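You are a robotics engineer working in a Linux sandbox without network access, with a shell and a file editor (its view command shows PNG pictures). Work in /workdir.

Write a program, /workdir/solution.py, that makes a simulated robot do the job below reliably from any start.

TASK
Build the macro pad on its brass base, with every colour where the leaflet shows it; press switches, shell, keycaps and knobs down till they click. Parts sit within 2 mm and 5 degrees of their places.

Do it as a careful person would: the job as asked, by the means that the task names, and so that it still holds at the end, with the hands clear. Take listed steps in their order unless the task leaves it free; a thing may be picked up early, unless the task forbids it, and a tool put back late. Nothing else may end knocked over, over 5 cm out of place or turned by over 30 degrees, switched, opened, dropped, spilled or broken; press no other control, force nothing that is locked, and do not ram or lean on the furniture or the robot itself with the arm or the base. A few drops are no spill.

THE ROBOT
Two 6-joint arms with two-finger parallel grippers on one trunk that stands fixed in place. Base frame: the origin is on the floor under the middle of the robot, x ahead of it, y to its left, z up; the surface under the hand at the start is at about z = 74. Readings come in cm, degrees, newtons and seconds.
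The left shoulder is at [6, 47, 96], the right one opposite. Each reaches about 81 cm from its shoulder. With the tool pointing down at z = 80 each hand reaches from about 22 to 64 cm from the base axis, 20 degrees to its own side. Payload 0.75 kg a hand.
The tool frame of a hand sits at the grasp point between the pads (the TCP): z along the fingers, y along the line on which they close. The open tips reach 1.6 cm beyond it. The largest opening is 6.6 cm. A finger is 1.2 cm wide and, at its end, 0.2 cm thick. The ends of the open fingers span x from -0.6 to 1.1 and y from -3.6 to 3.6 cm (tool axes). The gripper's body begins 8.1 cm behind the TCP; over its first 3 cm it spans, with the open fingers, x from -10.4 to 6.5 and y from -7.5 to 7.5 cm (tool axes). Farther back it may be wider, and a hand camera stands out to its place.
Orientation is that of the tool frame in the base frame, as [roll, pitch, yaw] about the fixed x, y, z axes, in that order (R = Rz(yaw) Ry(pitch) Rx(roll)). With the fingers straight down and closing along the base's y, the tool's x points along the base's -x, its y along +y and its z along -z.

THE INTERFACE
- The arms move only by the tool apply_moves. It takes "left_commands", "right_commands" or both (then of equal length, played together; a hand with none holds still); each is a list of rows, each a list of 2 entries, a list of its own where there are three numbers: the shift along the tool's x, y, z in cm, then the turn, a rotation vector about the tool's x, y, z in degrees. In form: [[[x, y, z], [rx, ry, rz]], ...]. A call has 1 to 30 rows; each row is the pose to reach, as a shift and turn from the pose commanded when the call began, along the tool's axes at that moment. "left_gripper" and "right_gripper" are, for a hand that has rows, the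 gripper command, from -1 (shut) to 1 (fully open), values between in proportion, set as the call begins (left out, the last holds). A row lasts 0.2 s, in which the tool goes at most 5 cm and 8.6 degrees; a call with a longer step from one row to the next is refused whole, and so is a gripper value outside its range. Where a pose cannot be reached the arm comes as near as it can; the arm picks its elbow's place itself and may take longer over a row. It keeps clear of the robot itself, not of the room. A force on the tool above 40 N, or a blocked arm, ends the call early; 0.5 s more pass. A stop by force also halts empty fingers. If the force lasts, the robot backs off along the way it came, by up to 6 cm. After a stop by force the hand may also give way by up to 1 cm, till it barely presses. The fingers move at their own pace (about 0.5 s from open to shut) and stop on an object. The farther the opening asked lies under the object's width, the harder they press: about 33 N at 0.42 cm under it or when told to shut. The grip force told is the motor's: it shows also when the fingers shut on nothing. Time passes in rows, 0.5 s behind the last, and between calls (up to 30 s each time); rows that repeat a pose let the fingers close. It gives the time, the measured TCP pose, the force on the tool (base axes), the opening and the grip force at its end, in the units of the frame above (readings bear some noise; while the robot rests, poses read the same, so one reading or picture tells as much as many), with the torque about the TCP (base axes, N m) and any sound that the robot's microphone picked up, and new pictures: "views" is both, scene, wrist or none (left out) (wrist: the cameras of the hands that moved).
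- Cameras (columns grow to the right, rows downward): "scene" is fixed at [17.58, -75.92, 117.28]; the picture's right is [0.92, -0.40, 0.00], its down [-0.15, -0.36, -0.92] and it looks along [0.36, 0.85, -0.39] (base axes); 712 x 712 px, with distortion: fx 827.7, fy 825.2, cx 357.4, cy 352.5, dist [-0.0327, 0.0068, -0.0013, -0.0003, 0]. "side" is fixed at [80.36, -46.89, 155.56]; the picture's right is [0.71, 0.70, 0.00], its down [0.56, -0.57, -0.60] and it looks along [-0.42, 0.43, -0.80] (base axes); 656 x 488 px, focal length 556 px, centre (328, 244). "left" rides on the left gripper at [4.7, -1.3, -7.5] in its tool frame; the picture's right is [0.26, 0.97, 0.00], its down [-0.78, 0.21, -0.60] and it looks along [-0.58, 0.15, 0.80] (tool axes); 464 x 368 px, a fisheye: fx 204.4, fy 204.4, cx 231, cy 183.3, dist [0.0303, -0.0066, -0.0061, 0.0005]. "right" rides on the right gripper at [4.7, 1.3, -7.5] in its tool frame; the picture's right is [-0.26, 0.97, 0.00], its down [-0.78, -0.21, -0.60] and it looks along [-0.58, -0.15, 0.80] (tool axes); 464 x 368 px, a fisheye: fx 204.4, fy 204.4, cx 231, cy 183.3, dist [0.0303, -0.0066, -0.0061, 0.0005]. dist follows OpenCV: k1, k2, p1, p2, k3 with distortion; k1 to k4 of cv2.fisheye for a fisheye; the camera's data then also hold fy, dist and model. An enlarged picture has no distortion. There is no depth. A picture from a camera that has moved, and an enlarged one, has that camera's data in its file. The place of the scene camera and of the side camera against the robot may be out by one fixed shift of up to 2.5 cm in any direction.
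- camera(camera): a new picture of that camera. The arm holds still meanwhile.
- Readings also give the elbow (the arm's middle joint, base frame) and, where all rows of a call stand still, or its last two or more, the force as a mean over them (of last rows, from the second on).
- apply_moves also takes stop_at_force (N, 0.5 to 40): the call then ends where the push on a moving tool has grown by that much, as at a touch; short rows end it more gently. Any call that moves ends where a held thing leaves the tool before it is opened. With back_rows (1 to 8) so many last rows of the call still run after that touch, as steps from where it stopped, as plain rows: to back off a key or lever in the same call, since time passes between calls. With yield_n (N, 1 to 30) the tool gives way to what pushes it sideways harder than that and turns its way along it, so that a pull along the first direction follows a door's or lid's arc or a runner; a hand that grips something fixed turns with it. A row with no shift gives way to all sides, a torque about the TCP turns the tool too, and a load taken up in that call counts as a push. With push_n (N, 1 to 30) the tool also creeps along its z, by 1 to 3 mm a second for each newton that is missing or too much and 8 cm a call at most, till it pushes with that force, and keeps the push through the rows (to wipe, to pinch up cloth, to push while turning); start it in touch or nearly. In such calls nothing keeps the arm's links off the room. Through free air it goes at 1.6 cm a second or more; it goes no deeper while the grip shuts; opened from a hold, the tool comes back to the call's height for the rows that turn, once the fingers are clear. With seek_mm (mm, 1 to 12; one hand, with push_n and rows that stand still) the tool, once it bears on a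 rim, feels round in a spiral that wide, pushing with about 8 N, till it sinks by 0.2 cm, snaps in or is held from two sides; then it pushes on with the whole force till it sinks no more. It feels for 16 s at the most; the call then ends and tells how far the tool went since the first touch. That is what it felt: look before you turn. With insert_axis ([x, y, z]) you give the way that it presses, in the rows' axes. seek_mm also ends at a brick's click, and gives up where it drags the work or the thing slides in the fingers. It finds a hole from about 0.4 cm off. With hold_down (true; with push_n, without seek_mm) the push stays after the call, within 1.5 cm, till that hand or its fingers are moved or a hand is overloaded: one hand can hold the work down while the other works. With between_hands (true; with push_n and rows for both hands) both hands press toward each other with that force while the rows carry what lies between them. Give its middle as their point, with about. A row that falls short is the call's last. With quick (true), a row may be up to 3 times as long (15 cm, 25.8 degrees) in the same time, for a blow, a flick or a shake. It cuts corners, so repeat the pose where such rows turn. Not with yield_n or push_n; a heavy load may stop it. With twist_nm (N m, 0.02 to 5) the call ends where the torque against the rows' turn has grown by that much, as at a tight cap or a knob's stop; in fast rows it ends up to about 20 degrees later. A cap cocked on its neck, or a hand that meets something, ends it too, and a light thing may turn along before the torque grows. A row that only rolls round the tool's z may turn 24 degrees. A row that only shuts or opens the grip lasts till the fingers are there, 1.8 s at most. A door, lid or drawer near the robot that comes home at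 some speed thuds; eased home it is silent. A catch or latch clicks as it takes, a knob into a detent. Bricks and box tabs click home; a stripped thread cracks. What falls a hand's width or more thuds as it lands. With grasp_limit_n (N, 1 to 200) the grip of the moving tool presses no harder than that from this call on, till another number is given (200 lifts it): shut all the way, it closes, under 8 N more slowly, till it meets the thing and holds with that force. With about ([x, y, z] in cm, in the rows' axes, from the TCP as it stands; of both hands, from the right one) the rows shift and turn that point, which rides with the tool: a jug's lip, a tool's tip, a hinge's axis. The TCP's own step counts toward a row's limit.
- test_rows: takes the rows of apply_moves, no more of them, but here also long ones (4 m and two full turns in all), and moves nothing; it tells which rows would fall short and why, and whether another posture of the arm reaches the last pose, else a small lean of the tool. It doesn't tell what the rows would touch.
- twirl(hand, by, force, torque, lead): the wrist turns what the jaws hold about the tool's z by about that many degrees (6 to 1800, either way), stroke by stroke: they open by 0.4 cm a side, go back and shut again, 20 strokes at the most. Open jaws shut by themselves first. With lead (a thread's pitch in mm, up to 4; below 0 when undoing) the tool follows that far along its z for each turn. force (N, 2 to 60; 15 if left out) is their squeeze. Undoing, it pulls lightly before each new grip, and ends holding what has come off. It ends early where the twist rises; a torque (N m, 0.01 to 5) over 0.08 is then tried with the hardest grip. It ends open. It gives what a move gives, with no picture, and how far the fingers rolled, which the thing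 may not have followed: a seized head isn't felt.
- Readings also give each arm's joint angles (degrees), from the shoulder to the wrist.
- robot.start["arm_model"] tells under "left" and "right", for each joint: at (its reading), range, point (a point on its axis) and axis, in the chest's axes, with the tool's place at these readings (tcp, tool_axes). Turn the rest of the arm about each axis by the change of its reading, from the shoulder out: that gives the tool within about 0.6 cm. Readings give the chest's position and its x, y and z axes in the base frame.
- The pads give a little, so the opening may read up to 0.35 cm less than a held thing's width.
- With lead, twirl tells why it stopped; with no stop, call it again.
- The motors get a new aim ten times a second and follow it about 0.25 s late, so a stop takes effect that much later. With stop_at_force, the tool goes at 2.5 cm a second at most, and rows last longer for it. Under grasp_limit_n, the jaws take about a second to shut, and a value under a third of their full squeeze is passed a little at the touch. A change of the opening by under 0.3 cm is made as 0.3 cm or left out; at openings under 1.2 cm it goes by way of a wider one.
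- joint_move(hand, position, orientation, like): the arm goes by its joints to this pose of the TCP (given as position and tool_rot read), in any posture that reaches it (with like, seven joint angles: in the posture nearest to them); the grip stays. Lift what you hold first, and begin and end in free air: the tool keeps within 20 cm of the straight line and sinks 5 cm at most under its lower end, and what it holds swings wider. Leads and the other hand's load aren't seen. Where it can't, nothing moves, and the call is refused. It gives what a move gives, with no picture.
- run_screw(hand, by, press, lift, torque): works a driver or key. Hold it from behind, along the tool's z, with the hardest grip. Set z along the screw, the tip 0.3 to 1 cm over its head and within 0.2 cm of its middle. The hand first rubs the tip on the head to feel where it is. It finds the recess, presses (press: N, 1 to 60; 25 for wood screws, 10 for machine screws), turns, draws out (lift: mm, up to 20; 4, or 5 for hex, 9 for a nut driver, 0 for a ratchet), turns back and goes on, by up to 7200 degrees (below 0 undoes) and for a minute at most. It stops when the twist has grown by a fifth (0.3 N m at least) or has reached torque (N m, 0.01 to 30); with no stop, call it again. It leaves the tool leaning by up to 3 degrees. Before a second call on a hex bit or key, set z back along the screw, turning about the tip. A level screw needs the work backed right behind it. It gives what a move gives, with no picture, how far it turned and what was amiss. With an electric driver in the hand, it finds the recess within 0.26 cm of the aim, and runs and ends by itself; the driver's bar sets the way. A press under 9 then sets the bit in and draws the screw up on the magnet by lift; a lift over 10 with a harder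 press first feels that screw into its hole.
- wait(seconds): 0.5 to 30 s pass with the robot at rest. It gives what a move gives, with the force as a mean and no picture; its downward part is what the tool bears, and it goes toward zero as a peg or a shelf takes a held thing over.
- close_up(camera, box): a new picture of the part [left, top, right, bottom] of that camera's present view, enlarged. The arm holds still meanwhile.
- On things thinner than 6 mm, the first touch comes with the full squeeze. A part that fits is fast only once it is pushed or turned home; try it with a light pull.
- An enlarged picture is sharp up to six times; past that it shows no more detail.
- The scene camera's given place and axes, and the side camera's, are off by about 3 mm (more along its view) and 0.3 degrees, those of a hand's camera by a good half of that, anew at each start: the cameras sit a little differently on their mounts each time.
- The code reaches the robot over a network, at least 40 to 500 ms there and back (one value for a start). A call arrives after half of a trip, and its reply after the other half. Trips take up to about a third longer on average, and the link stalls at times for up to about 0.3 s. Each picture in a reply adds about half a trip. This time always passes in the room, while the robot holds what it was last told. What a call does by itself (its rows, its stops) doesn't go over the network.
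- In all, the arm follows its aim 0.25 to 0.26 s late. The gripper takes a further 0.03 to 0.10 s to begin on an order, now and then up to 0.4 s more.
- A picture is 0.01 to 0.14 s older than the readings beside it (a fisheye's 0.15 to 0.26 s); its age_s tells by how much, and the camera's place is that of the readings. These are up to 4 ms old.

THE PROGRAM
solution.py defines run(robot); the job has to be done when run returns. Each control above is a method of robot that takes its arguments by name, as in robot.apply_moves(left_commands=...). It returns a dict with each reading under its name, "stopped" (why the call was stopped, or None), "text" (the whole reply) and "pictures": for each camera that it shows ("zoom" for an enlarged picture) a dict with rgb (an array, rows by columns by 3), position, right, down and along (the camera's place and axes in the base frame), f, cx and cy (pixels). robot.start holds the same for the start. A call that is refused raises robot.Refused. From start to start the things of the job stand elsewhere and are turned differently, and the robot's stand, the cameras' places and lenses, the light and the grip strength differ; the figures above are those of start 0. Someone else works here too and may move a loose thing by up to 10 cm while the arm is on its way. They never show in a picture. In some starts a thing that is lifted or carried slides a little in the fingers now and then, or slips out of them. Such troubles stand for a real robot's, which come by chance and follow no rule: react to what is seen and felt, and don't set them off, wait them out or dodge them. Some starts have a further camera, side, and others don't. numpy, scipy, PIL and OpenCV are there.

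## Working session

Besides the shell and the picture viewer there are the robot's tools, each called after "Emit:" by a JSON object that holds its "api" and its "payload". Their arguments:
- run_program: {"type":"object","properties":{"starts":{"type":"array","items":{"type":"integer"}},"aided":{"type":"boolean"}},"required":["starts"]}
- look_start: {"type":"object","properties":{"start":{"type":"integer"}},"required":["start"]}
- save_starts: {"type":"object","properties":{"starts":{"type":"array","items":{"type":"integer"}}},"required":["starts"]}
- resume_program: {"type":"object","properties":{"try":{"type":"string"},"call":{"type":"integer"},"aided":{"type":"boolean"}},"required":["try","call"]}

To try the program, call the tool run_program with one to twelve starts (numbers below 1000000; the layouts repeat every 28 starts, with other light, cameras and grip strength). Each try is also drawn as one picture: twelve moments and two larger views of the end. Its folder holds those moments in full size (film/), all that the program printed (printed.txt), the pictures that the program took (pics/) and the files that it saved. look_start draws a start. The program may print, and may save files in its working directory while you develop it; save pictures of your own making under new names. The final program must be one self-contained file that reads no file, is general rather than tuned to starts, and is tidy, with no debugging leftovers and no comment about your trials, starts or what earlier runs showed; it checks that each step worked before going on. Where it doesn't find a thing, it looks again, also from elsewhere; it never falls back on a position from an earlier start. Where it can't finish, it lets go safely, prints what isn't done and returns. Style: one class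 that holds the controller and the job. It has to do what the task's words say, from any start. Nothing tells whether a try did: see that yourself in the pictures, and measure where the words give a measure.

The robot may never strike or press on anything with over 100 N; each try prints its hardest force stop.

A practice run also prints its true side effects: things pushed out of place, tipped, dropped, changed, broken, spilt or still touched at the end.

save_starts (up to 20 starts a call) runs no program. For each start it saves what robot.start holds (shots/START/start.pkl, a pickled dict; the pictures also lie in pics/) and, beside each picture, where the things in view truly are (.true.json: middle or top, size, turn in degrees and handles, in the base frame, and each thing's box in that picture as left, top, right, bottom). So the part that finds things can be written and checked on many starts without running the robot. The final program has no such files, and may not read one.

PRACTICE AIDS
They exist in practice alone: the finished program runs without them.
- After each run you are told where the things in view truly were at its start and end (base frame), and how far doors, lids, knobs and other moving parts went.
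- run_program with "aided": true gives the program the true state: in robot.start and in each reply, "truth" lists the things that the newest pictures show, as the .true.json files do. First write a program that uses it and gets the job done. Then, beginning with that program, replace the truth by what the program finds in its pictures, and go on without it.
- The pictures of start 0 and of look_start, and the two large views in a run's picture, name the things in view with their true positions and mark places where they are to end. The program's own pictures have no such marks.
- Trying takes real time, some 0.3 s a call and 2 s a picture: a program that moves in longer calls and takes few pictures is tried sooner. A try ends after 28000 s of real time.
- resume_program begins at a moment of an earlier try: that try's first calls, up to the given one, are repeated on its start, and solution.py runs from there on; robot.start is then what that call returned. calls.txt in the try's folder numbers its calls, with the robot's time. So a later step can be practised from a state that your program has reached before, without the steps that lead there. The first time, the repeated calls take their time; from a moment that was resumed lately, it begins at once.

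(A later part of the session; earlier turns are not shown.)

```bash
cd /workdir && ls && wc -l src/* && cat build.sh
```

```text
__pycache__
build.sh
dev
last.sh
mont.py
pics
runs
shots
solution.py
src
start0
tmp
vv.sh
   10 src/00_head.py
  178 src/10_geometry.py
  137 src/20_parts.py
  275 src/30_vision.py
   71 src/35_arm.py
  693 src/40_builder.py
 1364 total
#!/bin/bash
# build.sh [extra files] -> solution.py
cd /workdir; for f in src/[0-4]*.py; do cat $f | sed -e :a -e '/^\n*$/{$d;N;ba' -e '}'; echo; echo; done > solution.py; cat "$@" >> solution.py; python3 -m py_compile solution.py
```

```bash
cd /workdir && cat src/00_head.py src/10_geometry.py src/20_parts.py
```

```text
"""Builds the macro pad on its brass base."""
from types import SimpleNamespace

import cv2
import numpy as np
from scipy.spatial import ConvexHull
from scipy.spatial.transform import Rotation

PIXEL_CENTRE = 0.5

# ---------------------------------------------------------------- frames

def frame(p=(0, 0, 0), turn=(0, 0, 0)):
    """Rigid transform from a place (cm) and a rotation vector (degrees)."""
    T = np.eye(4)
    T[:3, :3] = Rotation.from_rotvec(turn, degrees=True).as_matrix()
    T[:3, 3] = p
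    return T


def inv(T):
    out = np.eye(4)
    out[:3, :3] = T[:3, :3].T
    out[:3, 3] = -T[:3, :3].T @ T[:3, 3]
    return out


def apply(T, points):
    return np.asarray(points, float) @ T[:3, :3].T + T[:3, 3]


def turn_of(T):
    return Rotation.from_matrix(T[:3, :3]).as_rotvec(degrees=True)


def yaw_of(T):
    return np.degrees(np.arctan2(T[1, 0], T[0, 0]))


def tilt_of(T):
    return np.degrees(np.arccos(np.clip(T[2, 2], -1, 1)))


def wrap(angle):
    return (angle + 180) % 360 - 180


def shifted(T, by):
    return frame(by) @ T


def levelled(T, z):
    return frame((*T[:2, 3], z), (0, 0, yaw_of(T)))


def apart(a, b):
    """Distance between two places, seen from above."""
    return np.hypot(a[0] - b[0], a[1] - b[1])


def unit(v):
    return v / (np.linalg.norm(v, axis=-1, keepdims=True) + 1e-12)


# ---------------------------------------------------------------- shapes
# A shape is a set of convex solids, which hide what lies behind them, and of
# points along its edges. An edge point is a row of: place, direction, the
# normals of the two faces that meet there, 1 for a crease or 0 for an edge
# that shows in outline only, and the length of edge that the point stands for.

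def shape(*pieces):
    return SimpleNamespace(edges=np.vstack([np.zeros((0, 14))] + [p.edges for p in pieces]),
                           solids=[s for p in pieces for s in p.solids])


def edge_points(a, b, n1, n2, crease, step):
    length = np.linalg.norm(b - a)
    if length < 1e-4:
        return np.zeros((0, 14))
    n = max(1, int(np.ceil(length / step - 0.013)))
    places = a + np.outer((np.arange(n) + 0.5) / n, b - a)
    return np.hstack([places, np.tile(np.r_[(b - a) / length, n1, n2, crease, length / n], (n, 1))])


def solid(points):
    points = np.asarray(points, float)
    planes = np.unique(np.round(ConvexHull(points).equations, 4), axis=0)
    middle = (points.min(0) + points.max(0)) / 2
    hull = SimpleNamespace(planes=planes, middle=middle, radius=np.linalg.norm(points - middle, axis=1).max())
    return SimpleNamespace(edges=np.zeros((0, 14)), solids=[hull])


def block(xs, ys, zs):
    return solid([(x, y, z) for x in xs for y in ys for z in zs])


def outline(z, hx, hy, r, at=(0, 0)):
    """Corners of a rounded rectangle; with r = hx = hy it is a circle."""
    angles = np.radians(np.linspace(0, 90, 7))
    quarters = [np.c_[sx * (hx - r) + r * np.cos(angles + k * np.pi / 2),
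                      sy * (hy - r) + r * np.sin(angles + k * np.pi / 2)]
                for k, (sx, sy) in enumerate([(1, 1), (-1, 1), (-1, -1), (1, -1)])]
    flat = np.vstack(quarters) + at
    return np.c_[flat, np.full(len(flat), z)]


def body(rings, creases, sharp=0, step=0.1, hides=True):
    """Convex body through anticlockwise rings of corners, from the lowest ring to the highest."""
    rings = np.array(rings, float)
    rings = rings[:, np.linalg.norm(np.roll(rings, -1, 1) - rings, axis=2).max(0) > 1e-4]
    ahead = np.roll(rings, -1, 1)
    sides = unit(np.cross(ahead[1:] - rings[:-1], rings[1:] - ahead[:-1]))
    cap = np.tile([0, 0, 1.0], (1, rings.shape[1], 1))
    faces = np.concatenate([-cap, sides, cap])
    rows = []
    for k, crease in enumerate(creases):
        for i in range(rings.shape[1]):
            rows.append(edge_points(rings[k, i], ahead[k, i], faces[k, i], faces[k + 1, i], crease, step))
            if k:
                rows.append(edge_points(rings[k - 1, i], rings[k, i], faces[k, i - 1], faces[k, i], sharp, step))
    return SimpleNamespace(edges=np.vstack(rows), solids=solid(rings.reshape(-1, 3)).solids if hides else [])


def loft(levels, at=(0, 0), step=0.1, hides=True):
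    """Convex body through level outlines, each (z, half x, half y, corner radius, crease)."""
    return body([outline(*level[:4], at) for level in levels], [level[4] for level in levels], 0, step, hides)


def slab(z0, z1, hx, hy, r, at=(0, 0), step=0.1, foot=1, hides=True):
    return loft([(z0, hx, hy, r, foot), (z1, hx, hy, r, 1)], at, step, hides)


def drawn(corners, step=0.1):
    """Closed line on a face that looks up: the rim of a hole or a printed mark."""
    corners, up = np.asarray(corners, float), np.array([0, 0, 1.0])
    rows = [edge_points(a, b, up, up, 1, step) for a, b in zip(corners, np.roll(corners, -1, 0))]
    return SimpleNamespace(edges=np.vstack(rows), solids=[])


def moved(form, T):
    edges = form.edges.copy()
    edges[:, :3] = apply(T, edges[:, :3])
    for k in (3, 6, 9):
        edges[:, k:k + 3] = edges[:, k:k + 3] @ T[:3, :3].T
    return SimpleNamespace(edges=edges, solids=[
        SimpleNamespace(planes=s.planes @ inv(T), middle=apply(T, s.middle), radius=s.radius) for s in form.solids])


def hidden(form, eye, points):
    """Which points the solids of a shape hide from an eye, all in the shape's frame."""
    out = np.zeros(len(points), bool)
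    rays = points - eye
    length = np.linalg.norm(rays, axis=1)
    rays = rays / length[:, None]
    for s in form.solids:
        reach = s.middle - eye
        near = np.flatnonzero(~out & (reach @ reach - (rays @ reach) ** 2 < s.radius ** 2))
        if len(near):
            slope = rays[near] @ s.planes[:, :3].T
            cross = -(s.planes[:, :3] @ eye + s.planes[:, 3] + 0.006) / np.where(np.abs(slope) < 1e-9, 1e-9, slope)
            enter = np.where(slope < 0, cross, 0).max(1)
            leave = np.minimum(np.where(slope >= 0, cross, np.inf).min(1), length[near])
            out[near[enter < leave]] = True
    return out


def clearance(form, points):
    """About how far the nearest of the points lies outside the solids of a shape."""
    return min((points @ s.planes[:, :3].T + s.planes[:, 3]).max(1).min() for s in form.solids)


def doubt_of(shift, turn):
    """Covariance of a pose that may be off by about these amounts (cm, degrees) along and about its own axes."""
    return np.diag(np.r_[np.broadcast_to(shift, 3), np.broadcast_to(turn, 3)] ** 2.0)


def lever(T):
    """How a small shift and turn of a frame that stands at T show in the frame around it."""
    out = np.zeros((6, 6))
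    out[:3, :3] = out[3:, 3:] = T[:3, :3]
    out[:3, 3:] = np.radians(np.cross(np.eye(3), T[:3, 3])) @ T[:3, :3]
    return out


def change_of(T):
    return np.r_[T[:3, 3], turn_of(T)]


# ---------------------------------------------------------------- the hand and the parts

def finger_shape(opening):
    """Both fingers in the tool frame: two wedges, and blocks for their knuckles."""
    pieces = []
    for side in (1, -1):
        rings = []
        for z, x0, x1, y0, y1 in ((-3.48, -1.92, 1.84, 0.5, 2.41), (1.52, -0.11, 0.88, 0.007, 0.195)):
            ya, yb = sorted([side * (opening / 2 + y0), side * (opening / 2 + y1)])
            rings.append([(x0, ya, z), (x1, ya, z), (x1, yb, z), (x0, yb, z)])
        pieces.append(body(rings, [0, 1], sharp=1))
        knuckle = ((0.6, -3.2), (2.0, -3.2), (3.2, -4.9), (3.3, -6.3), (2.3, -7.3), (0.6, -7.3))
        pieces.append(solid([(x, side * (opening / 2 + y), z) for x, z in knuckle for y in (0.48, 2.7)]))
        pieces.append(block((-3.2, 2.0), (side * (opening / 2 + 0.48), side * (opening / 2 + 2.7)), (-8, -3.4)))
    return shape(*pieces, block((-10.4, 2.0), (-7.5, 7.5), (-11, -7.9)))



# A part's own frame has z up from its underside. On the pad, x runs from the keys to the knobs.
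SLOTS = [-6.4 + 1.905 * k for k in range(5)]
SHAFTS = [3.9, 6.7]
PINS = [(-8.0, -1.2), (8.0, -1.2)]
FINE = 0.05


def ring(z, r, at=(0, 0), step=0.1):
    return drawn(outline(z, r, r, r, at), step)


def post(levels, at=(0, 0), step=0.1):
    """Round body through levels of (z, radius, crease)."""
    return loft([(z, r, r, r, crease) for z, r, crease in levels], at, step)


def fourfold(z, corners):
    """Printed mark made of a quarter's corners, repeated round the middle."""
    turns = [(1, 0), (0, 1), (-1, 0), (0, -1)]
    return drawn([(c * x - s * y, s * x + c * y, z) for c, s in turns for x, y in corners], FINE)


def base_shape():
    posts = [(x, y) for x in (-8, 8) for y in (-1.2, 1.2)] + [(0, -1.4), (0, 1.4)]
    return shape(loft([(0.16, 9.1, 2.6, 0.45, 1), (1.04, 9.1, 2.6, 0.45, 0), (1.09, 9.05, 2.55, 0.4, 1)]),
                 *[post([(1.09, 0.41, 1), (1.5, 0.41, 1)], at) for at in posts],
                 *[post([(1.5, 0.19, 0), (1.97, 0.19, 0), (2.3, 0.04, 0)], at) for at in PINS])


def board_shape():
    return shape(slab(0, 0.16, 8.6, 2.1, 0.3, foot=0),
                 *[ring(0.16, r, at) for at in PINS for r in (0.22, 0.373)],
                 *[ring(0.16, 0.22, (x, 0)) for x in SLOTS],
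                 *[slab(0.16, 0.76, 0.58, 0.58, 0.02, (x, 0)) for x in SHAFTS],
                 *[post([(0.76, 0.305, 0), (2.17, 0.305, 0), (2.35, 0.2, 1)], (x, 0)) for x in SHAFTS])


def plate_shape():
    return shape(slab(0.35, 0.5, 8.6, 2.1, 0.3, foot=0), block((-8.5, 8.5), (-2, 2), (0.02, 0.35)),
                 *[ring(0.5, 0.22, at) for at in PINS],
                 *[drawn(outline(0.5, 0.71, 0.71, 0.01, (x, 0))) for x in SLOTS + SHAFTS])


def shell_shape():
    return shape(slab(0, 1.6, 9.1, 2.6, 0.45), drawn(outline(1.6, 4.81, 1.02, 0.02, (SLOTS[2], 0))),
                 *[ring(1.6, 0.44, (x, 0)) for x in SHAFTS])


def switch_shape():
    return shape(loft([(0, 0.6, 0.6, 0.05, 1), (0.15, 0.69, 0.69, 0.05, 0), (0.5, 0.69, 0.69, 0.05, 0)], step=FINE),
                 slab(0.5, 0.607, 0.78, 0.78, 0.02, step=FINE),
                 loft([(0.607, 0.695, 0.695, 0.09, 1), (1.12, 0.641, 0.641, 0.09, 1), (1.18, 0.58, 0.58, 0.06, 0)],
                      step=FINE),
                 slab(1.18, 1.52, 0.2, 0.062, 0.01, step=FINE, foot=0),
                 slab(1.18, 1.52, 0.062, 0.2, 0.01, step=FINE, foot=0),
                 drawn(outline(1.18, 0.34, 0.34, 0.01), FINE))


def keycap_shape(colour):
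    top = 1.17
    mark = {"red": ring(top, 0.35, step=FINE),
            "yellow": fourfold(top, [(0.46, 0), (0.11, 0.11)]),
            "green": fourfold(top, [(0.41, -0.1), (0.41, 0.1), (0.1, 0.1)]),
            "blue": fourfold(top, [(0.41, 0)]),
            "grey": fourfold(top, [(0.295, 0.295)])}[colour]
    return shape(loft([(0, 0.9, 0.9, 0.08, 1), (0.52, 0.88, 0.88, 0.09, 0), (1.095, 0.752, 0.752, 0.21, 0),
                       (top, 0.65, 0.65, 0.17, 0)], step=FINE), mark)


def knob_shape():
    return post([(0, 0.95, 1), (1.41, 0.95, 1), (1.5, 0.858, 1)], step=FINE)


def tray_shape(hx, hy, rails):
    """A floor with a rim round it and rails on it, each rail given by its spans in x and y."""
    rims = [((s * hx, s * (hx - 0.3)), (-hy, hy)) for s in (1, -1)] + [((-hx, hx), (s * hy, s * (hy - 0.3))) for s in (1, -1)]
    return shape(slab(0, 1.4, hx, hy, 0.6, step=0.3, hides=False), block((-hx, hx), (-hy, hy), (0, 0.4)),
                 *[block(*rim, (0, 1.4)) for rim in rims], *[block(*rail, (0, 1.2)) for rail in rails])


# Each colour as the logarithms of red and blue over green, and of its brightness over the table's.
TONES = {"teal": (-0.83, 0.01, -0.3), "orange": (0.53, -0.59, 0), "purple": (0.37, 0.68, -0.2), "pink": (0.43, 0.21, 0),
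         "white": (0, 0, 0.05), "red": (0.68, 0, 0), "yellow": (0.09, -0.79, 0.1), "green": (-0.53, -0.35, -0.2),
         "blue": (-0.24, 0.46, 0), "grey": (0, 0.03, -0.2), "gold": (0.13, -0.42, -0.1), "silver": (0, 0, -0.1),
         "brass": (0.24, -0.77, -0.15), "cream": (0.03, -0.03, 0.15), "black": (0, 0, -0.9)}

# half: half its length and width; corner: their radius; face: height of the outline that shows from above;
# rest: how high above the table it usually lies; period: the turn after which it looks the same;
# good: the least score that a fit of its shape must have; tips: height of the fingertips that hold it;
# squeeze: their force; seat: its height on the base; entry: how far above that it starts to mate;
# free: how near to its seat it must slide unforced; button: where a fingertip presses it till it clicks.
KINDS = {name: dict(zip("half corner face rest period good tips squeeze seat entry free button".split(), row))
         for name, *row in [
    ("base", (9.1, 2.6), 0.45, 1.0, 0.0, 360, 0.5, 0.5, 200, 0.0, 0.0, 0.0, None),
    ("case tray", (11.75, 12.75), 0.6, 1.2, 0.0, 180, 0.55, 0.75, 200, 0.0, 0.0, 0.0, None),
    ("key tray", (11.75, 8.75), 0.6, 1.2, 0.0, 180, 0.55, 0.75, 200, 0.0, 0.0, 0.0, None),
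    ("board", (8.6, 2.1), 0.3, 0.2, 1.2, 360, 0.55, -0.35, 200, 1.5, 0.8, 0.3, None),
    ("plate", (8.6, 2.1), 0.3, 0.5, 1.2, 360, 0.6, -0.15, 200, 1.66, 2.2, 0.4, None),
    ("switch", (0.78, 0.78), 0.1, 0.7, 1.2, 90, 0.38, 0.35, 15, 1.66, 0.8, 0.45, (0, 0, 1.52)),
    ("shell", (9.1, 2.6), 0.45, 1.5, 1.2, 360, 0.6, 0.65, 200, 1.1, 2.8, 0.6, (0, -1.8, 1.6)),
    ("keycap", (0.9, 0.9), 0.1, 0.5, 0.4, 90, 0.5, 0.25, 20, 2.76, 0.45, 0.7, (0, 0, 1.17)),
    ("knob", (0.95, 0.95), 0.95, 1.0, 0.4, 0, 0.42, 0.55, 200, 2.88, 1.0, 0.65, (0, 0, 1.5))]}


def things_of_the_job():
    """The base, the two trays, and then the parts in the leaflet's order, each at its place along the base."""
    switches = zip(("teal", "orange", "purple", "pink", "white"), SLOTS)
    keycaps = zip(("red", "yellow", "green", "blue", "grey"), SLOTS)
    rows = [("brass", "base", base_shape(), 0),
            ("black", "case tray", tray_shape(11.75, 12.75, [((x - 0.3, x + 0.3), (-11.8, 11.8)) for x in (-5, 5)]), 0),
            ("black", "key tray", tray_shape(11.75, 8.75, [((-9.9, 9.9), (4.4, 5.6))]), 0),
            ("green", "board", board_shape(), 0), ("silver", "plate", plate_shape(), 0),
            *[(colour, "switch", switch_shape(), x) for colour, x in switches], ("cream", "shell", shell_shape(), 0),
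            *[(colour, "keycap", keycap_shape(colour), x) for colour, x in keycaps],
            *[(colour, "knob", knob_shape(), x) for colour, x in zip(("gold", "silver"), SHAFTS)]]
    return [SimpleNamespace(name=f"{colour} {kind}", colour=colour, kind=kind, form=form, pose=None, known=False,
                            small=KINDS[kind]["half"][0] < 2, top=form.edges[:, 2].max(), hauled=np.zeros(3),
                            place=frame((x, 0, KINDS[kind]["seat"])), **KINDS[kind])
            for colour, kind, form, x in rows]
```

```bash
cd /workdir && cat src/30_vision.py src/35_arm.py
```

```text
# ---------------------------------------------------------------- pictures

def view_of(picture):
    """A picture with its camera's place and the colour slopes that edges are sought in."""
    T = np.eye(4)
    T[:3, :3] = Rotation.from_matrix(np.array([picture[k] for k in ("right", "down", "along")]).T).as_matrix()
    T[:3, 3] = picture["position"]
    rgb = np.ascontiguousarray(picture["rgb"], np.uint8)
    return SimpleNamespace(rgb=rgb, T=T, f=np.array([picture["f"], picture.get("fy", picture["f"])], float),
                           c=np.array([picture["cx"], picture["cy"]], float) - PIXEL_CENTRE,
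                           model=picture.get("model"), dist=picture.get("dist"), slopes=None)


def halved(view):
    rows, columns = (n // 2 for n in view.rgb.shape[:2])
    rgb = cv2.resize(view.rgb[:2 * rows, :2 * columns], (columns, rows), interpolation=cv2.INTER_AREA)
    return SimpleNamespace(**{**vars(view), "rgb": rgb, "f": view.f / 2, "c": (view.c - 0.5) / 2, "slopes": None})


def project(view, points):
    """Pixels of points given in the camera's own frame."""
    x, y, z = np.moveaxis(points, -1, 0)
    if view.model == "fisheye":
        rho = np.hypot(x, y) + 1e-9
        theta = np.arctan2(rho, z)
        scale = np.minimum(theta, 1.4)
        scale = theta * (1 + sum(k * scale ** (2 * i + 2) for i, k in enumerate(view.dist))) / rho
        x, y = x * scale, y * scale
    else:
        z = np.maximum(z, 1e-3)
        x, y = x / z, y / z
        if view.model == "radial":
            k1, k2, p1, p2, k3 = view.dist
            r = np.minimum(x * x + y * y, 1.0)
            s = 1 + k1 * r + k2 * r ** 2 + k3 * r ** 3
            x, y = x * s + 2 * p1 * x * y + p2 * (r + 2 * x * x), y * s + p1 * (r + 2 * y * y) + 2 * p2 * x * y
    return np.stack([x, y], -1) * view.f + view.c


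def in_picture(view, pixels, margin=4):
    rows, columns = view.rgb.shape[:2]
    inside = (pixels > margin).all(-1) & (pixels < np.array([columns, rows]) - 1 - margin).all(-1)
    if view.model == "fisheye":
        inside &= np.linalg.norm(pixels - view.c, axis=-1) < columns * 0.475
    return inside


def sample(image, pixels):
    pixels = pixels.astype(np.float32)
    return cv2.remap(image, pixels[..., 0], pixels[..., 1], cv2.INTER_LINEAR, borderMode=cv2.BORDER_REPLICATE)


def slopes_of(view):
    if view.slopes is None:
        light = cv2.GaussianBlur(view.rgb.astype(np.float32), (0, 0), 0.9)
        level = np.sqrt(light + 6)
        grey = level.mean(2, keepdims=True)
        level = grey + 1.6 * (level - grey)
        view.slopes = [cv2.Sobel(level, cv2.CV_32F, *d, ksize=3) / 8 for d in ((1, 0), (0, 1))]
    return view.slopes


def seen_edges(view, form, pose, others, gap=4.0):
    """Edge points of a shape that a view should show, about `gap` pixels apart.

    Gives their rows in form.edges, pixels, picture normals, how they move along
    these normals as the shape shifts and turns (cm, degrees), and their weights.
    """
    to_camera = inv(view.T) @ pose
    eye = inv(to_camera)[:3, 3]
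    e = form.edges
    look = unit(eye - e[:, :3])
    a, b = (look * e[:, 6:9]).sum(1), (look * e[:, 9:12]).sum(1)
    rows = np.flatnonzero((a * b < 0) | ((e[:, 12] > 0) & (np.minimum(a, b) > 0.05)))
    rows = rows[in_picture(view, project(view, apply(to_camera, e[rows, :3])))]
    places = e[rows, :3]
    pixels = project(view, apply(to_camera, places))
    shift = np.stack([project(view, apply(to_camera, places + 0.01 * d)) - pixels for d in np.eye(3)], -1) / 0.01
    along = np.einsum("nij,nj->ni", shift, e[rows, 3:6])
    length = np.linalg.norm(along, axis=1) * e[rows, 13]
    keep = np.diff(np.floor(np.cumsum(np.r_[0, length]) / gap)) > 0
    keep[keep] = ~hidden(form, eye, places[keep])
    for other, other_pose in others:
        T = inv(other_pose) @ pose
        keep[keep] = ~hidden(other, apply(T, eye), apply(T, places[keep]))
    normal = unit(along[keep])[:, ::-1] * [1, -1]
    move = np.einsum("ni,nij->nj", normal, shift[keep])
    move = np.hstack([move, np.radians(np.cross(places[keep], move))])
    return SimpleNamespace(rows=rows[keep], pixels=pixels[keep], normal=normal, move=move,
                           weight=np.clip(length[keep] / gap, 1, 2))


def edge_peaks(view, points, reach, most=6):
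    """The likeliest picture edges across each point: their offsets in pixels and strengths (0 to 1)."""
    offsets = np.arange(-reach - 1, reach + 2)
    along = points.normal[:, ::-1] * [-1, 1]
    line = points.pixels[:, None] + offsets[None, :, None] * points.normal[:, None]
    gx, gy = (sum(sample(g, line + k * along[:, None]) for k in (-1.5, 0, 1.5)) / 3 for g in slopes_of(view))
    nx, ny = points.normal[:, 0, None, None], points.normal[:, 1, None, None]
    across = np.sqrt(((gx * nx + gy * ny) ** 2).mean(2))
    askew = ((gx * ny - gy * nx) ** 2).mean(2)[:, 1:-1]
    left, mid, right = across[:, :-2], across[:, 1:-1], across[:, 2:]
    strength = (0.75 * mid ** 2 / (mid ** 2 + 0.13 ** 2) + 0.25 * mid / (mid + 0.6)) \
        * np.exp(-askew / (mid ** 2 + 1e-6) / 0.25) * ((mid > left) & (mid >= right))
    strength *= in_picture(view, line[:, 1:-1], 1)
    place = offsets[1:-1] + np.clip(0.5 * (right - left) / (2 * mid - left - right + 1e-9), -0.5, 0.5)
    best = np.argsort(-strength, 1)[:, :most]
    return np.take_along_axis(place, best, 1), np.take_along_axis(strength, best, 1)


def best_shift(move, weight, place, strength, root, rng):
    """Small change of pose that lays most edge points on picture edges, by narrowing random search.

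    The change is root @ u, with u expected to be about normal.
    """
    gain = move @ root
    spread = np.sqrt((gain ** 2).sum(1))
    reach = int(np.abs(place).max()) + 2
    grid = np.arange(-reach, reach + 0.25, 0.5, dtype=np.float32)
    gaps = (grid[None, None] - place[:, :, None].astype(np.float32)) ** 2
    first = np.arange(len(move)) * len(grid)
    pool = np.zeros((1, gain.shape[1]))
    blur = max(1.0, float(np.median(spread)) * 0.35)
    size = 1.2
    for level in range(9):
        table = (strength[:, :, None].astype(np.float32) * np.exp(gaps / (-2 * blur ** 2))).max(1)
        table[:, [0, -1]] = 0
        table = (table - table.mean(1, keepdims=True) * 0.5) * weight[:, None]
        count = 1500 if level == 0 else 500
        noise = rng.normal(size=(count, gain.shape[1]))
        if level:
            stiff = np.eye(gain.shape[1]) / size ** 2 + gain.T @ gain / (len(gain) * blur ** 2) * 3
            noise = noise @ np.linalg.cholesky(np.linalg.inv(stiff)).T
        tries = np.vstack([pool, pool[rng.integers(len(pool), size=count)] + noise * (1 if level else size)])
        cell = np.clip(((tries @ gain.T + reach) * 2 + 0.5).astype(np.int32), 0, len(grid) - 1)
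        score = table.ravel()[cell + first].sum(1) / weight.sum() - 0.004 * (tries ** 2).sum(1)
        pool = tries[np.argsort(-score)[:max(4, 40 - 6 * level)]]
        blur, size = max(1.0, blur * 0.7), size * 0.85
    return root @ pool[0]


def fit(views, form, pose, doubt, others=(), seed=0):
    """Pose of a shape that best lays its edges on those in the views.

    `doubt` is the covariance of the first guess, as a shift and turn in the shape's
    own frame. Gives the pose, its covariance, the share of the edge points that
    found an edge (`score`) and their number.
    """
    rng, guess = np.random.default_rng(seed), pose
    root = np.linalg.cholesky(doubt)
    belief = np.linalg.inv(doubt)
    result = SimpleNamespace(pose=pose, doubt=doubt, score=0.0, count=0)
    for narrow in (1.0, 0.3, 0.1, 0.0, 0.0):
        seen = [(v, seen_edges(v, form, pose, others)) for v in views]
        seen = [(v, s) for v, s in seen if len(s.rows)]
        if sum(len(s.rows) for _, s in seen) < 12:
            return SimpleNamespace(pose=guess, doubt=doubt, score=0.0, count=0)
        spreads = [narrow * np.median(np.linalg.norm(s.move @ root, axis=1)) for _, s in seen]
        if 0 < narrow < 1 and max(spreads) < 1.5:
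            continue
        for k, (view, points) in enumerate(seen):
            while spreads[k] > 20 and len(points.rows) > 30:
                view, spreads[k] = halved(view), spreads[k] / 2
                points = seen_edges(view, form, pose, others)
            seen[k] = view, points
        seen = [(v, s) for v, s in seen if len(s.rows)]
        move = np.vstack([s.move for _, s in seen])
        weight = np.concatenate([s.weight for _, s in seen])
        back = inv(pose) @ guess
        mean = np.r_[back[:3, 3], turn_of(back)]
        reach = int(np.clip(3 * max(spreads) + 4, 4, 64))
        peaks = [edge_peaks(v, s, reach, 9 if reach > 20 else 4) for v, s in seen]
        place, strength = (np.vstack(p) for p in zip(*peaks))
        change = np.zeros(6)
        if narrow:
            few = slice(None, None, 1 + len(move) // 300)
            change = best_shift(move[few], weight[few], place[few], strength[few], root * narrow, rng)
        for blur in (1.5, 1.2, 1.0, 0.8, 0.8, 0.8):
            miss = place - (move @ change)[:, None]
            like = strength * np.exp(-0.5 * (miss / blur) ** 2)
            share = like / (like.sum(1, keepdims=True) + 0.15)
            pull = share.sum(1) * weight * min(1.0, 60 / weight.sum()) / 0.7 ** 2
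            aim = (share * place).sum(1) / (share.sum(1) + 1e-9)
            info = belief + (move.T * pull) @ move
            change = np.linalg.solve(info, belief @ mean + move.T @ (pull * aim))
        pose = pose @ frame(change[:3], change[3:])
        found = (strength * np.exp(-0.5 * ((place - (move @ change)[:, None]) / 1.2) ** 2)).max(1)
        result = SimpleNamespace(pose=pose, doubt=np.linalg.inv(info), count=len(found),
                                 score=float(found @ weight / weight.sum()))
    return result


def tone_of(rgb):
    light = np.log(rgb.astype(np.float32) + 12)
    return np.stack([light[..., 0] - light[..., 1], light[..., 2] - light[..., 1], light.max(-1)], -1)


def likeness(tone, colour):
    """How nearly tones, measured against the table's, match a colour (0 to 1)."""
    want = np.array(TONES[colour])
    hue = ((tone[..., :2] - want[:2]) ** 2).sum(-1) / (0.13 + 0.25 * np.hypot(*want[:2])) ** 2
    return np.exp(-0.5 * (hue + ((tone[..., 2] - want[2]) / 0.45) ** 2))


def shown(view, points, others):
    """Pixels of points in the room, and which of them the view shows."""
    pixels = project(view, apply(inv(view.T), points))
    seen = in_picture(view, pixels, 2)
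    for form, pose in others:
        seen[seen] = ~hidden(form, apply(inv(pose), view.T[:3, 3]), apply(inv(pose), points[seen]))
    return pixels, seen


def level_grid(middle, reach, cell):
    steps = np.arange(-int(reach / cell), int(reach / cell) + 1) * cell
    return np.stack(np.meshgrid(steps, steps, [0]), -1)[:, :, 0] + middle


def table_tone(view, middle, others):
    """Tone of the bare table round a point: most of what lies there is grey, and the table is the lighter part."""
    pixels, seen = shown(view, level_grid(middle, 22, 0.5), others)
    tone = tone_of(sample(view.rgb, pixels)[seen])
    return np.r_[np.median(tone[:, :2], 0), np.percentile(tone[:, 2], 75)]


def sightings(view, thing, middle, white, others, most=4):
    """Scores and level poses of the likeliest places of a thing round a point of the table, by outline and colour."""
    size = np.hypot(*thing.half)
    cell = np.clip(size / 35, 0.13, 0.35)
    grid = level_grid(middle + (0, 0, thing.rest + thing.face), 18 + size, cell)
    pixels, seen = shown(view, grid, others)
    plan = sample(cv2.GaussianBlur(view.rgb.astype(np.float32), (0, 0), 0.3 + 2 * cell), pixels)
    seen = cv2.erode(seen.astype(np.float32), np.ones((5, 5)))
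    gx, gy = (cv2.Sobel(np.sqrt(plan + 6), cv2.CV_32F, *d, ksize=3) / 8 for d in ((1, 0), (0, 1)))
    power = (gx ** 2 + gy ** 2).mean(2) + 0.25 ** 2
    layers = [seen * layer for layer in ((gx ** 2 - gy ** 2).mean(2) / power, (2 * gx * gy).mean(2) / power,
                                         likeness(tone_of(plan) - white, thing.colour))]
    rim = drawn(outline(0, *thing.half, thing.corner), cell / 2).edges
    reach = int(size / cell) + 3
    best, yaws = np.zeros(seen.shape), np.zeros(seen.shape)
    for yaw in np.arange(0, min(max(thing.period, 1), 180), np.degrees(2 * cell / size)):
        turn = frame(turn=(0, 0, yaw))
        cells = np.round(apply(turn, rim[:, :3])[:, :2] / cell).astype(np.int32) + reach
        twice = 2 * (np.arctan2(rim[:, 4], rim[:, 3]) + np.radians(yaw + 90))
        masks = np.zeros((3, 2 * reach + 1, 2 * reach + 1), np.float32)
        np.add.at(masks[0], (cells[:, 1], cells[:, 0]), np.cos(twice) / len(rim))
        np.add.at(masks[1], (cells[:, 1], cells[:, 0]), np.sin(twice) / len(rim))
        cv2.fillConvexPoly(masks[2], cv2.convexHull(cells), 1)
        masks[2] /= masks[2].sum()
        across, aslant, colour = (cv2.filter2D(layer.astype(np.float32), -1, mask, borderType=cv2.BORDER_CONSTANT)
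                                  for layer, mask in zip(layers, masks))
        score = cv2.GaussianBlur(across + aslant, (0, 0), 0.7) * colour
        yaws[score > best] = yaw
        best = np.maximum(best, score)
    found = []
    while len(found) < most and best.max() > max([0.1] + [score / 2.5 for score, _ in found]):
        k = np.unravel_index(best.argmax(), best.shape)
        found.append((best[k], frame(grid[k] - (0, 0, thing.face), (0, 0, yaws[k]))))
        best[np.linalg.norm(grid - grid[k], axis=2) < 1.5 * min(thing.half)] = 0
    return found


def colour_seen(views, thing, pose, white, others, colours):
    """Which of some colours a thing has, judged where it doesn't glare."""
    pixels = []
    for view in views:
        mask = np.zeros(view.rgb.shape[:2], np.uint8)
        rim = seen_edges(view, thing.form, pose, others).pixels
        if len(rim) > 2:
            cv2.fillConvexPoly(mask, cv2.convexHull(rim.astype(np.int32)), 1)
            pixels.append(view.rgb[cv2.erode(mask, np.ones((7, 7))) > 0])
    pixels = np.vstack(pixels)
    weight = np.where(pixels.max(1) < 235, 1, 0.05)
    hue = (weight @ tone_of(pixels) / (weight.sum() + 1e-9) - white)[:2]
    return min(colours, key=lambda colour: np.linalg.norm(hue - 0.8 * np.array(TONES[colour][:2])))
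# ---------------------------------------------------------------- arms

JOINTS = [0, 1, 3, 4, 5, 6]
DOWN = frame(turn=(180, 0, 0))


def tool_of(reading, hand):
    T = frame(reading[hand + "_position"])
    T[:3, :3] = Rotation.from_euler("xyz", reading[hand + "_tool_rot"], degrees=True).as_matrix()
    return T


def upright(p, yaw):
    """Tool pointing down at p, with its x axis (the camera's side) at that yaw."""
    return frame(p, (0, 0, yaw)) @ DOWN


def chain_of(start, hand):
    model = start["arm_model"][hand]
    chest = np.array(start["chest position"])
    tool = frame(chest + model["tcp"])
    tool[:3, :3] = Rotation.from_matrix(np.array(model["tool_axes"]).T).as_matrix()
    at, limits, points, axes = (np.array(model[key], float)[JOINTS] for key in ("at", "range", "point", "axis"))
    axes = unit(axes)
    return SimpleNamespace(at=at, limits=limits, points=points + chest, axes=axes, tool=tool,
                           skews=np.cross(np.eye(3), axes[:, None]))


def forward(chain, joints):
    """Tool pose, and how it shifts (cm) and turns (degrees) for a degree of each joint."""
    T, axes, points = np.eye(4), [], []
    for axis, point, skew, angle in zip(chain.axes, chain.points, chain.skews, np.radians(joints - chain.at)):
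        axes.append(T[:3, :3] @ axis)
        points.append(apply(T, point))
        link = np.eye(4)
        link[:3, :3] += np.sin(angle) * skew + (1 - np.cos(angle)) * skew @ skew
        link[:3, 3] = point - link[:3, :3] @ point
        T = T @ link
    T = T @ chain.tool
    return T, np.hstack([np.radians(np.cross(axes, T[:3, 3] - points)), axes]).T


def gap(T, goal):
    """Shift and turn from one pose to another, in the base's axes."""
    return np.r_[goal[:3, 3] - T[:3, 3], turn_of(goal @ inv(T))]


def backward(chain, goal, joints):
    """Joint angles near the given ones that reach a pose, or None."""
    for _ in range(25):
        T, rates = forward(chain, joints)
        miss = gap(T, goal)
        if np.abs(miss).max() < 1e-4:
            return joints
        step = np.linalg.solve(rates.T @ rates + 1e-7 * np.eye(6), rates.T @ miss)
        joints = joints + step * min(1.0, 20 / np.abs(step).max())
    return None


def between(T, goal, share):
    way = gap(T, goal) * share
    out = frame(turn=way[3:]) @ T
    out[:3, 3] = T[:3, 3] + way[:3]
    return out


def steps_for(T, goal, length, angle):
    way = gap(T, goal)
    return int(np.ceil(max(np.linalg.norm(way[:3]) / length, np.linalg.norm(way[3:]) / angle, 0.5)))
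```

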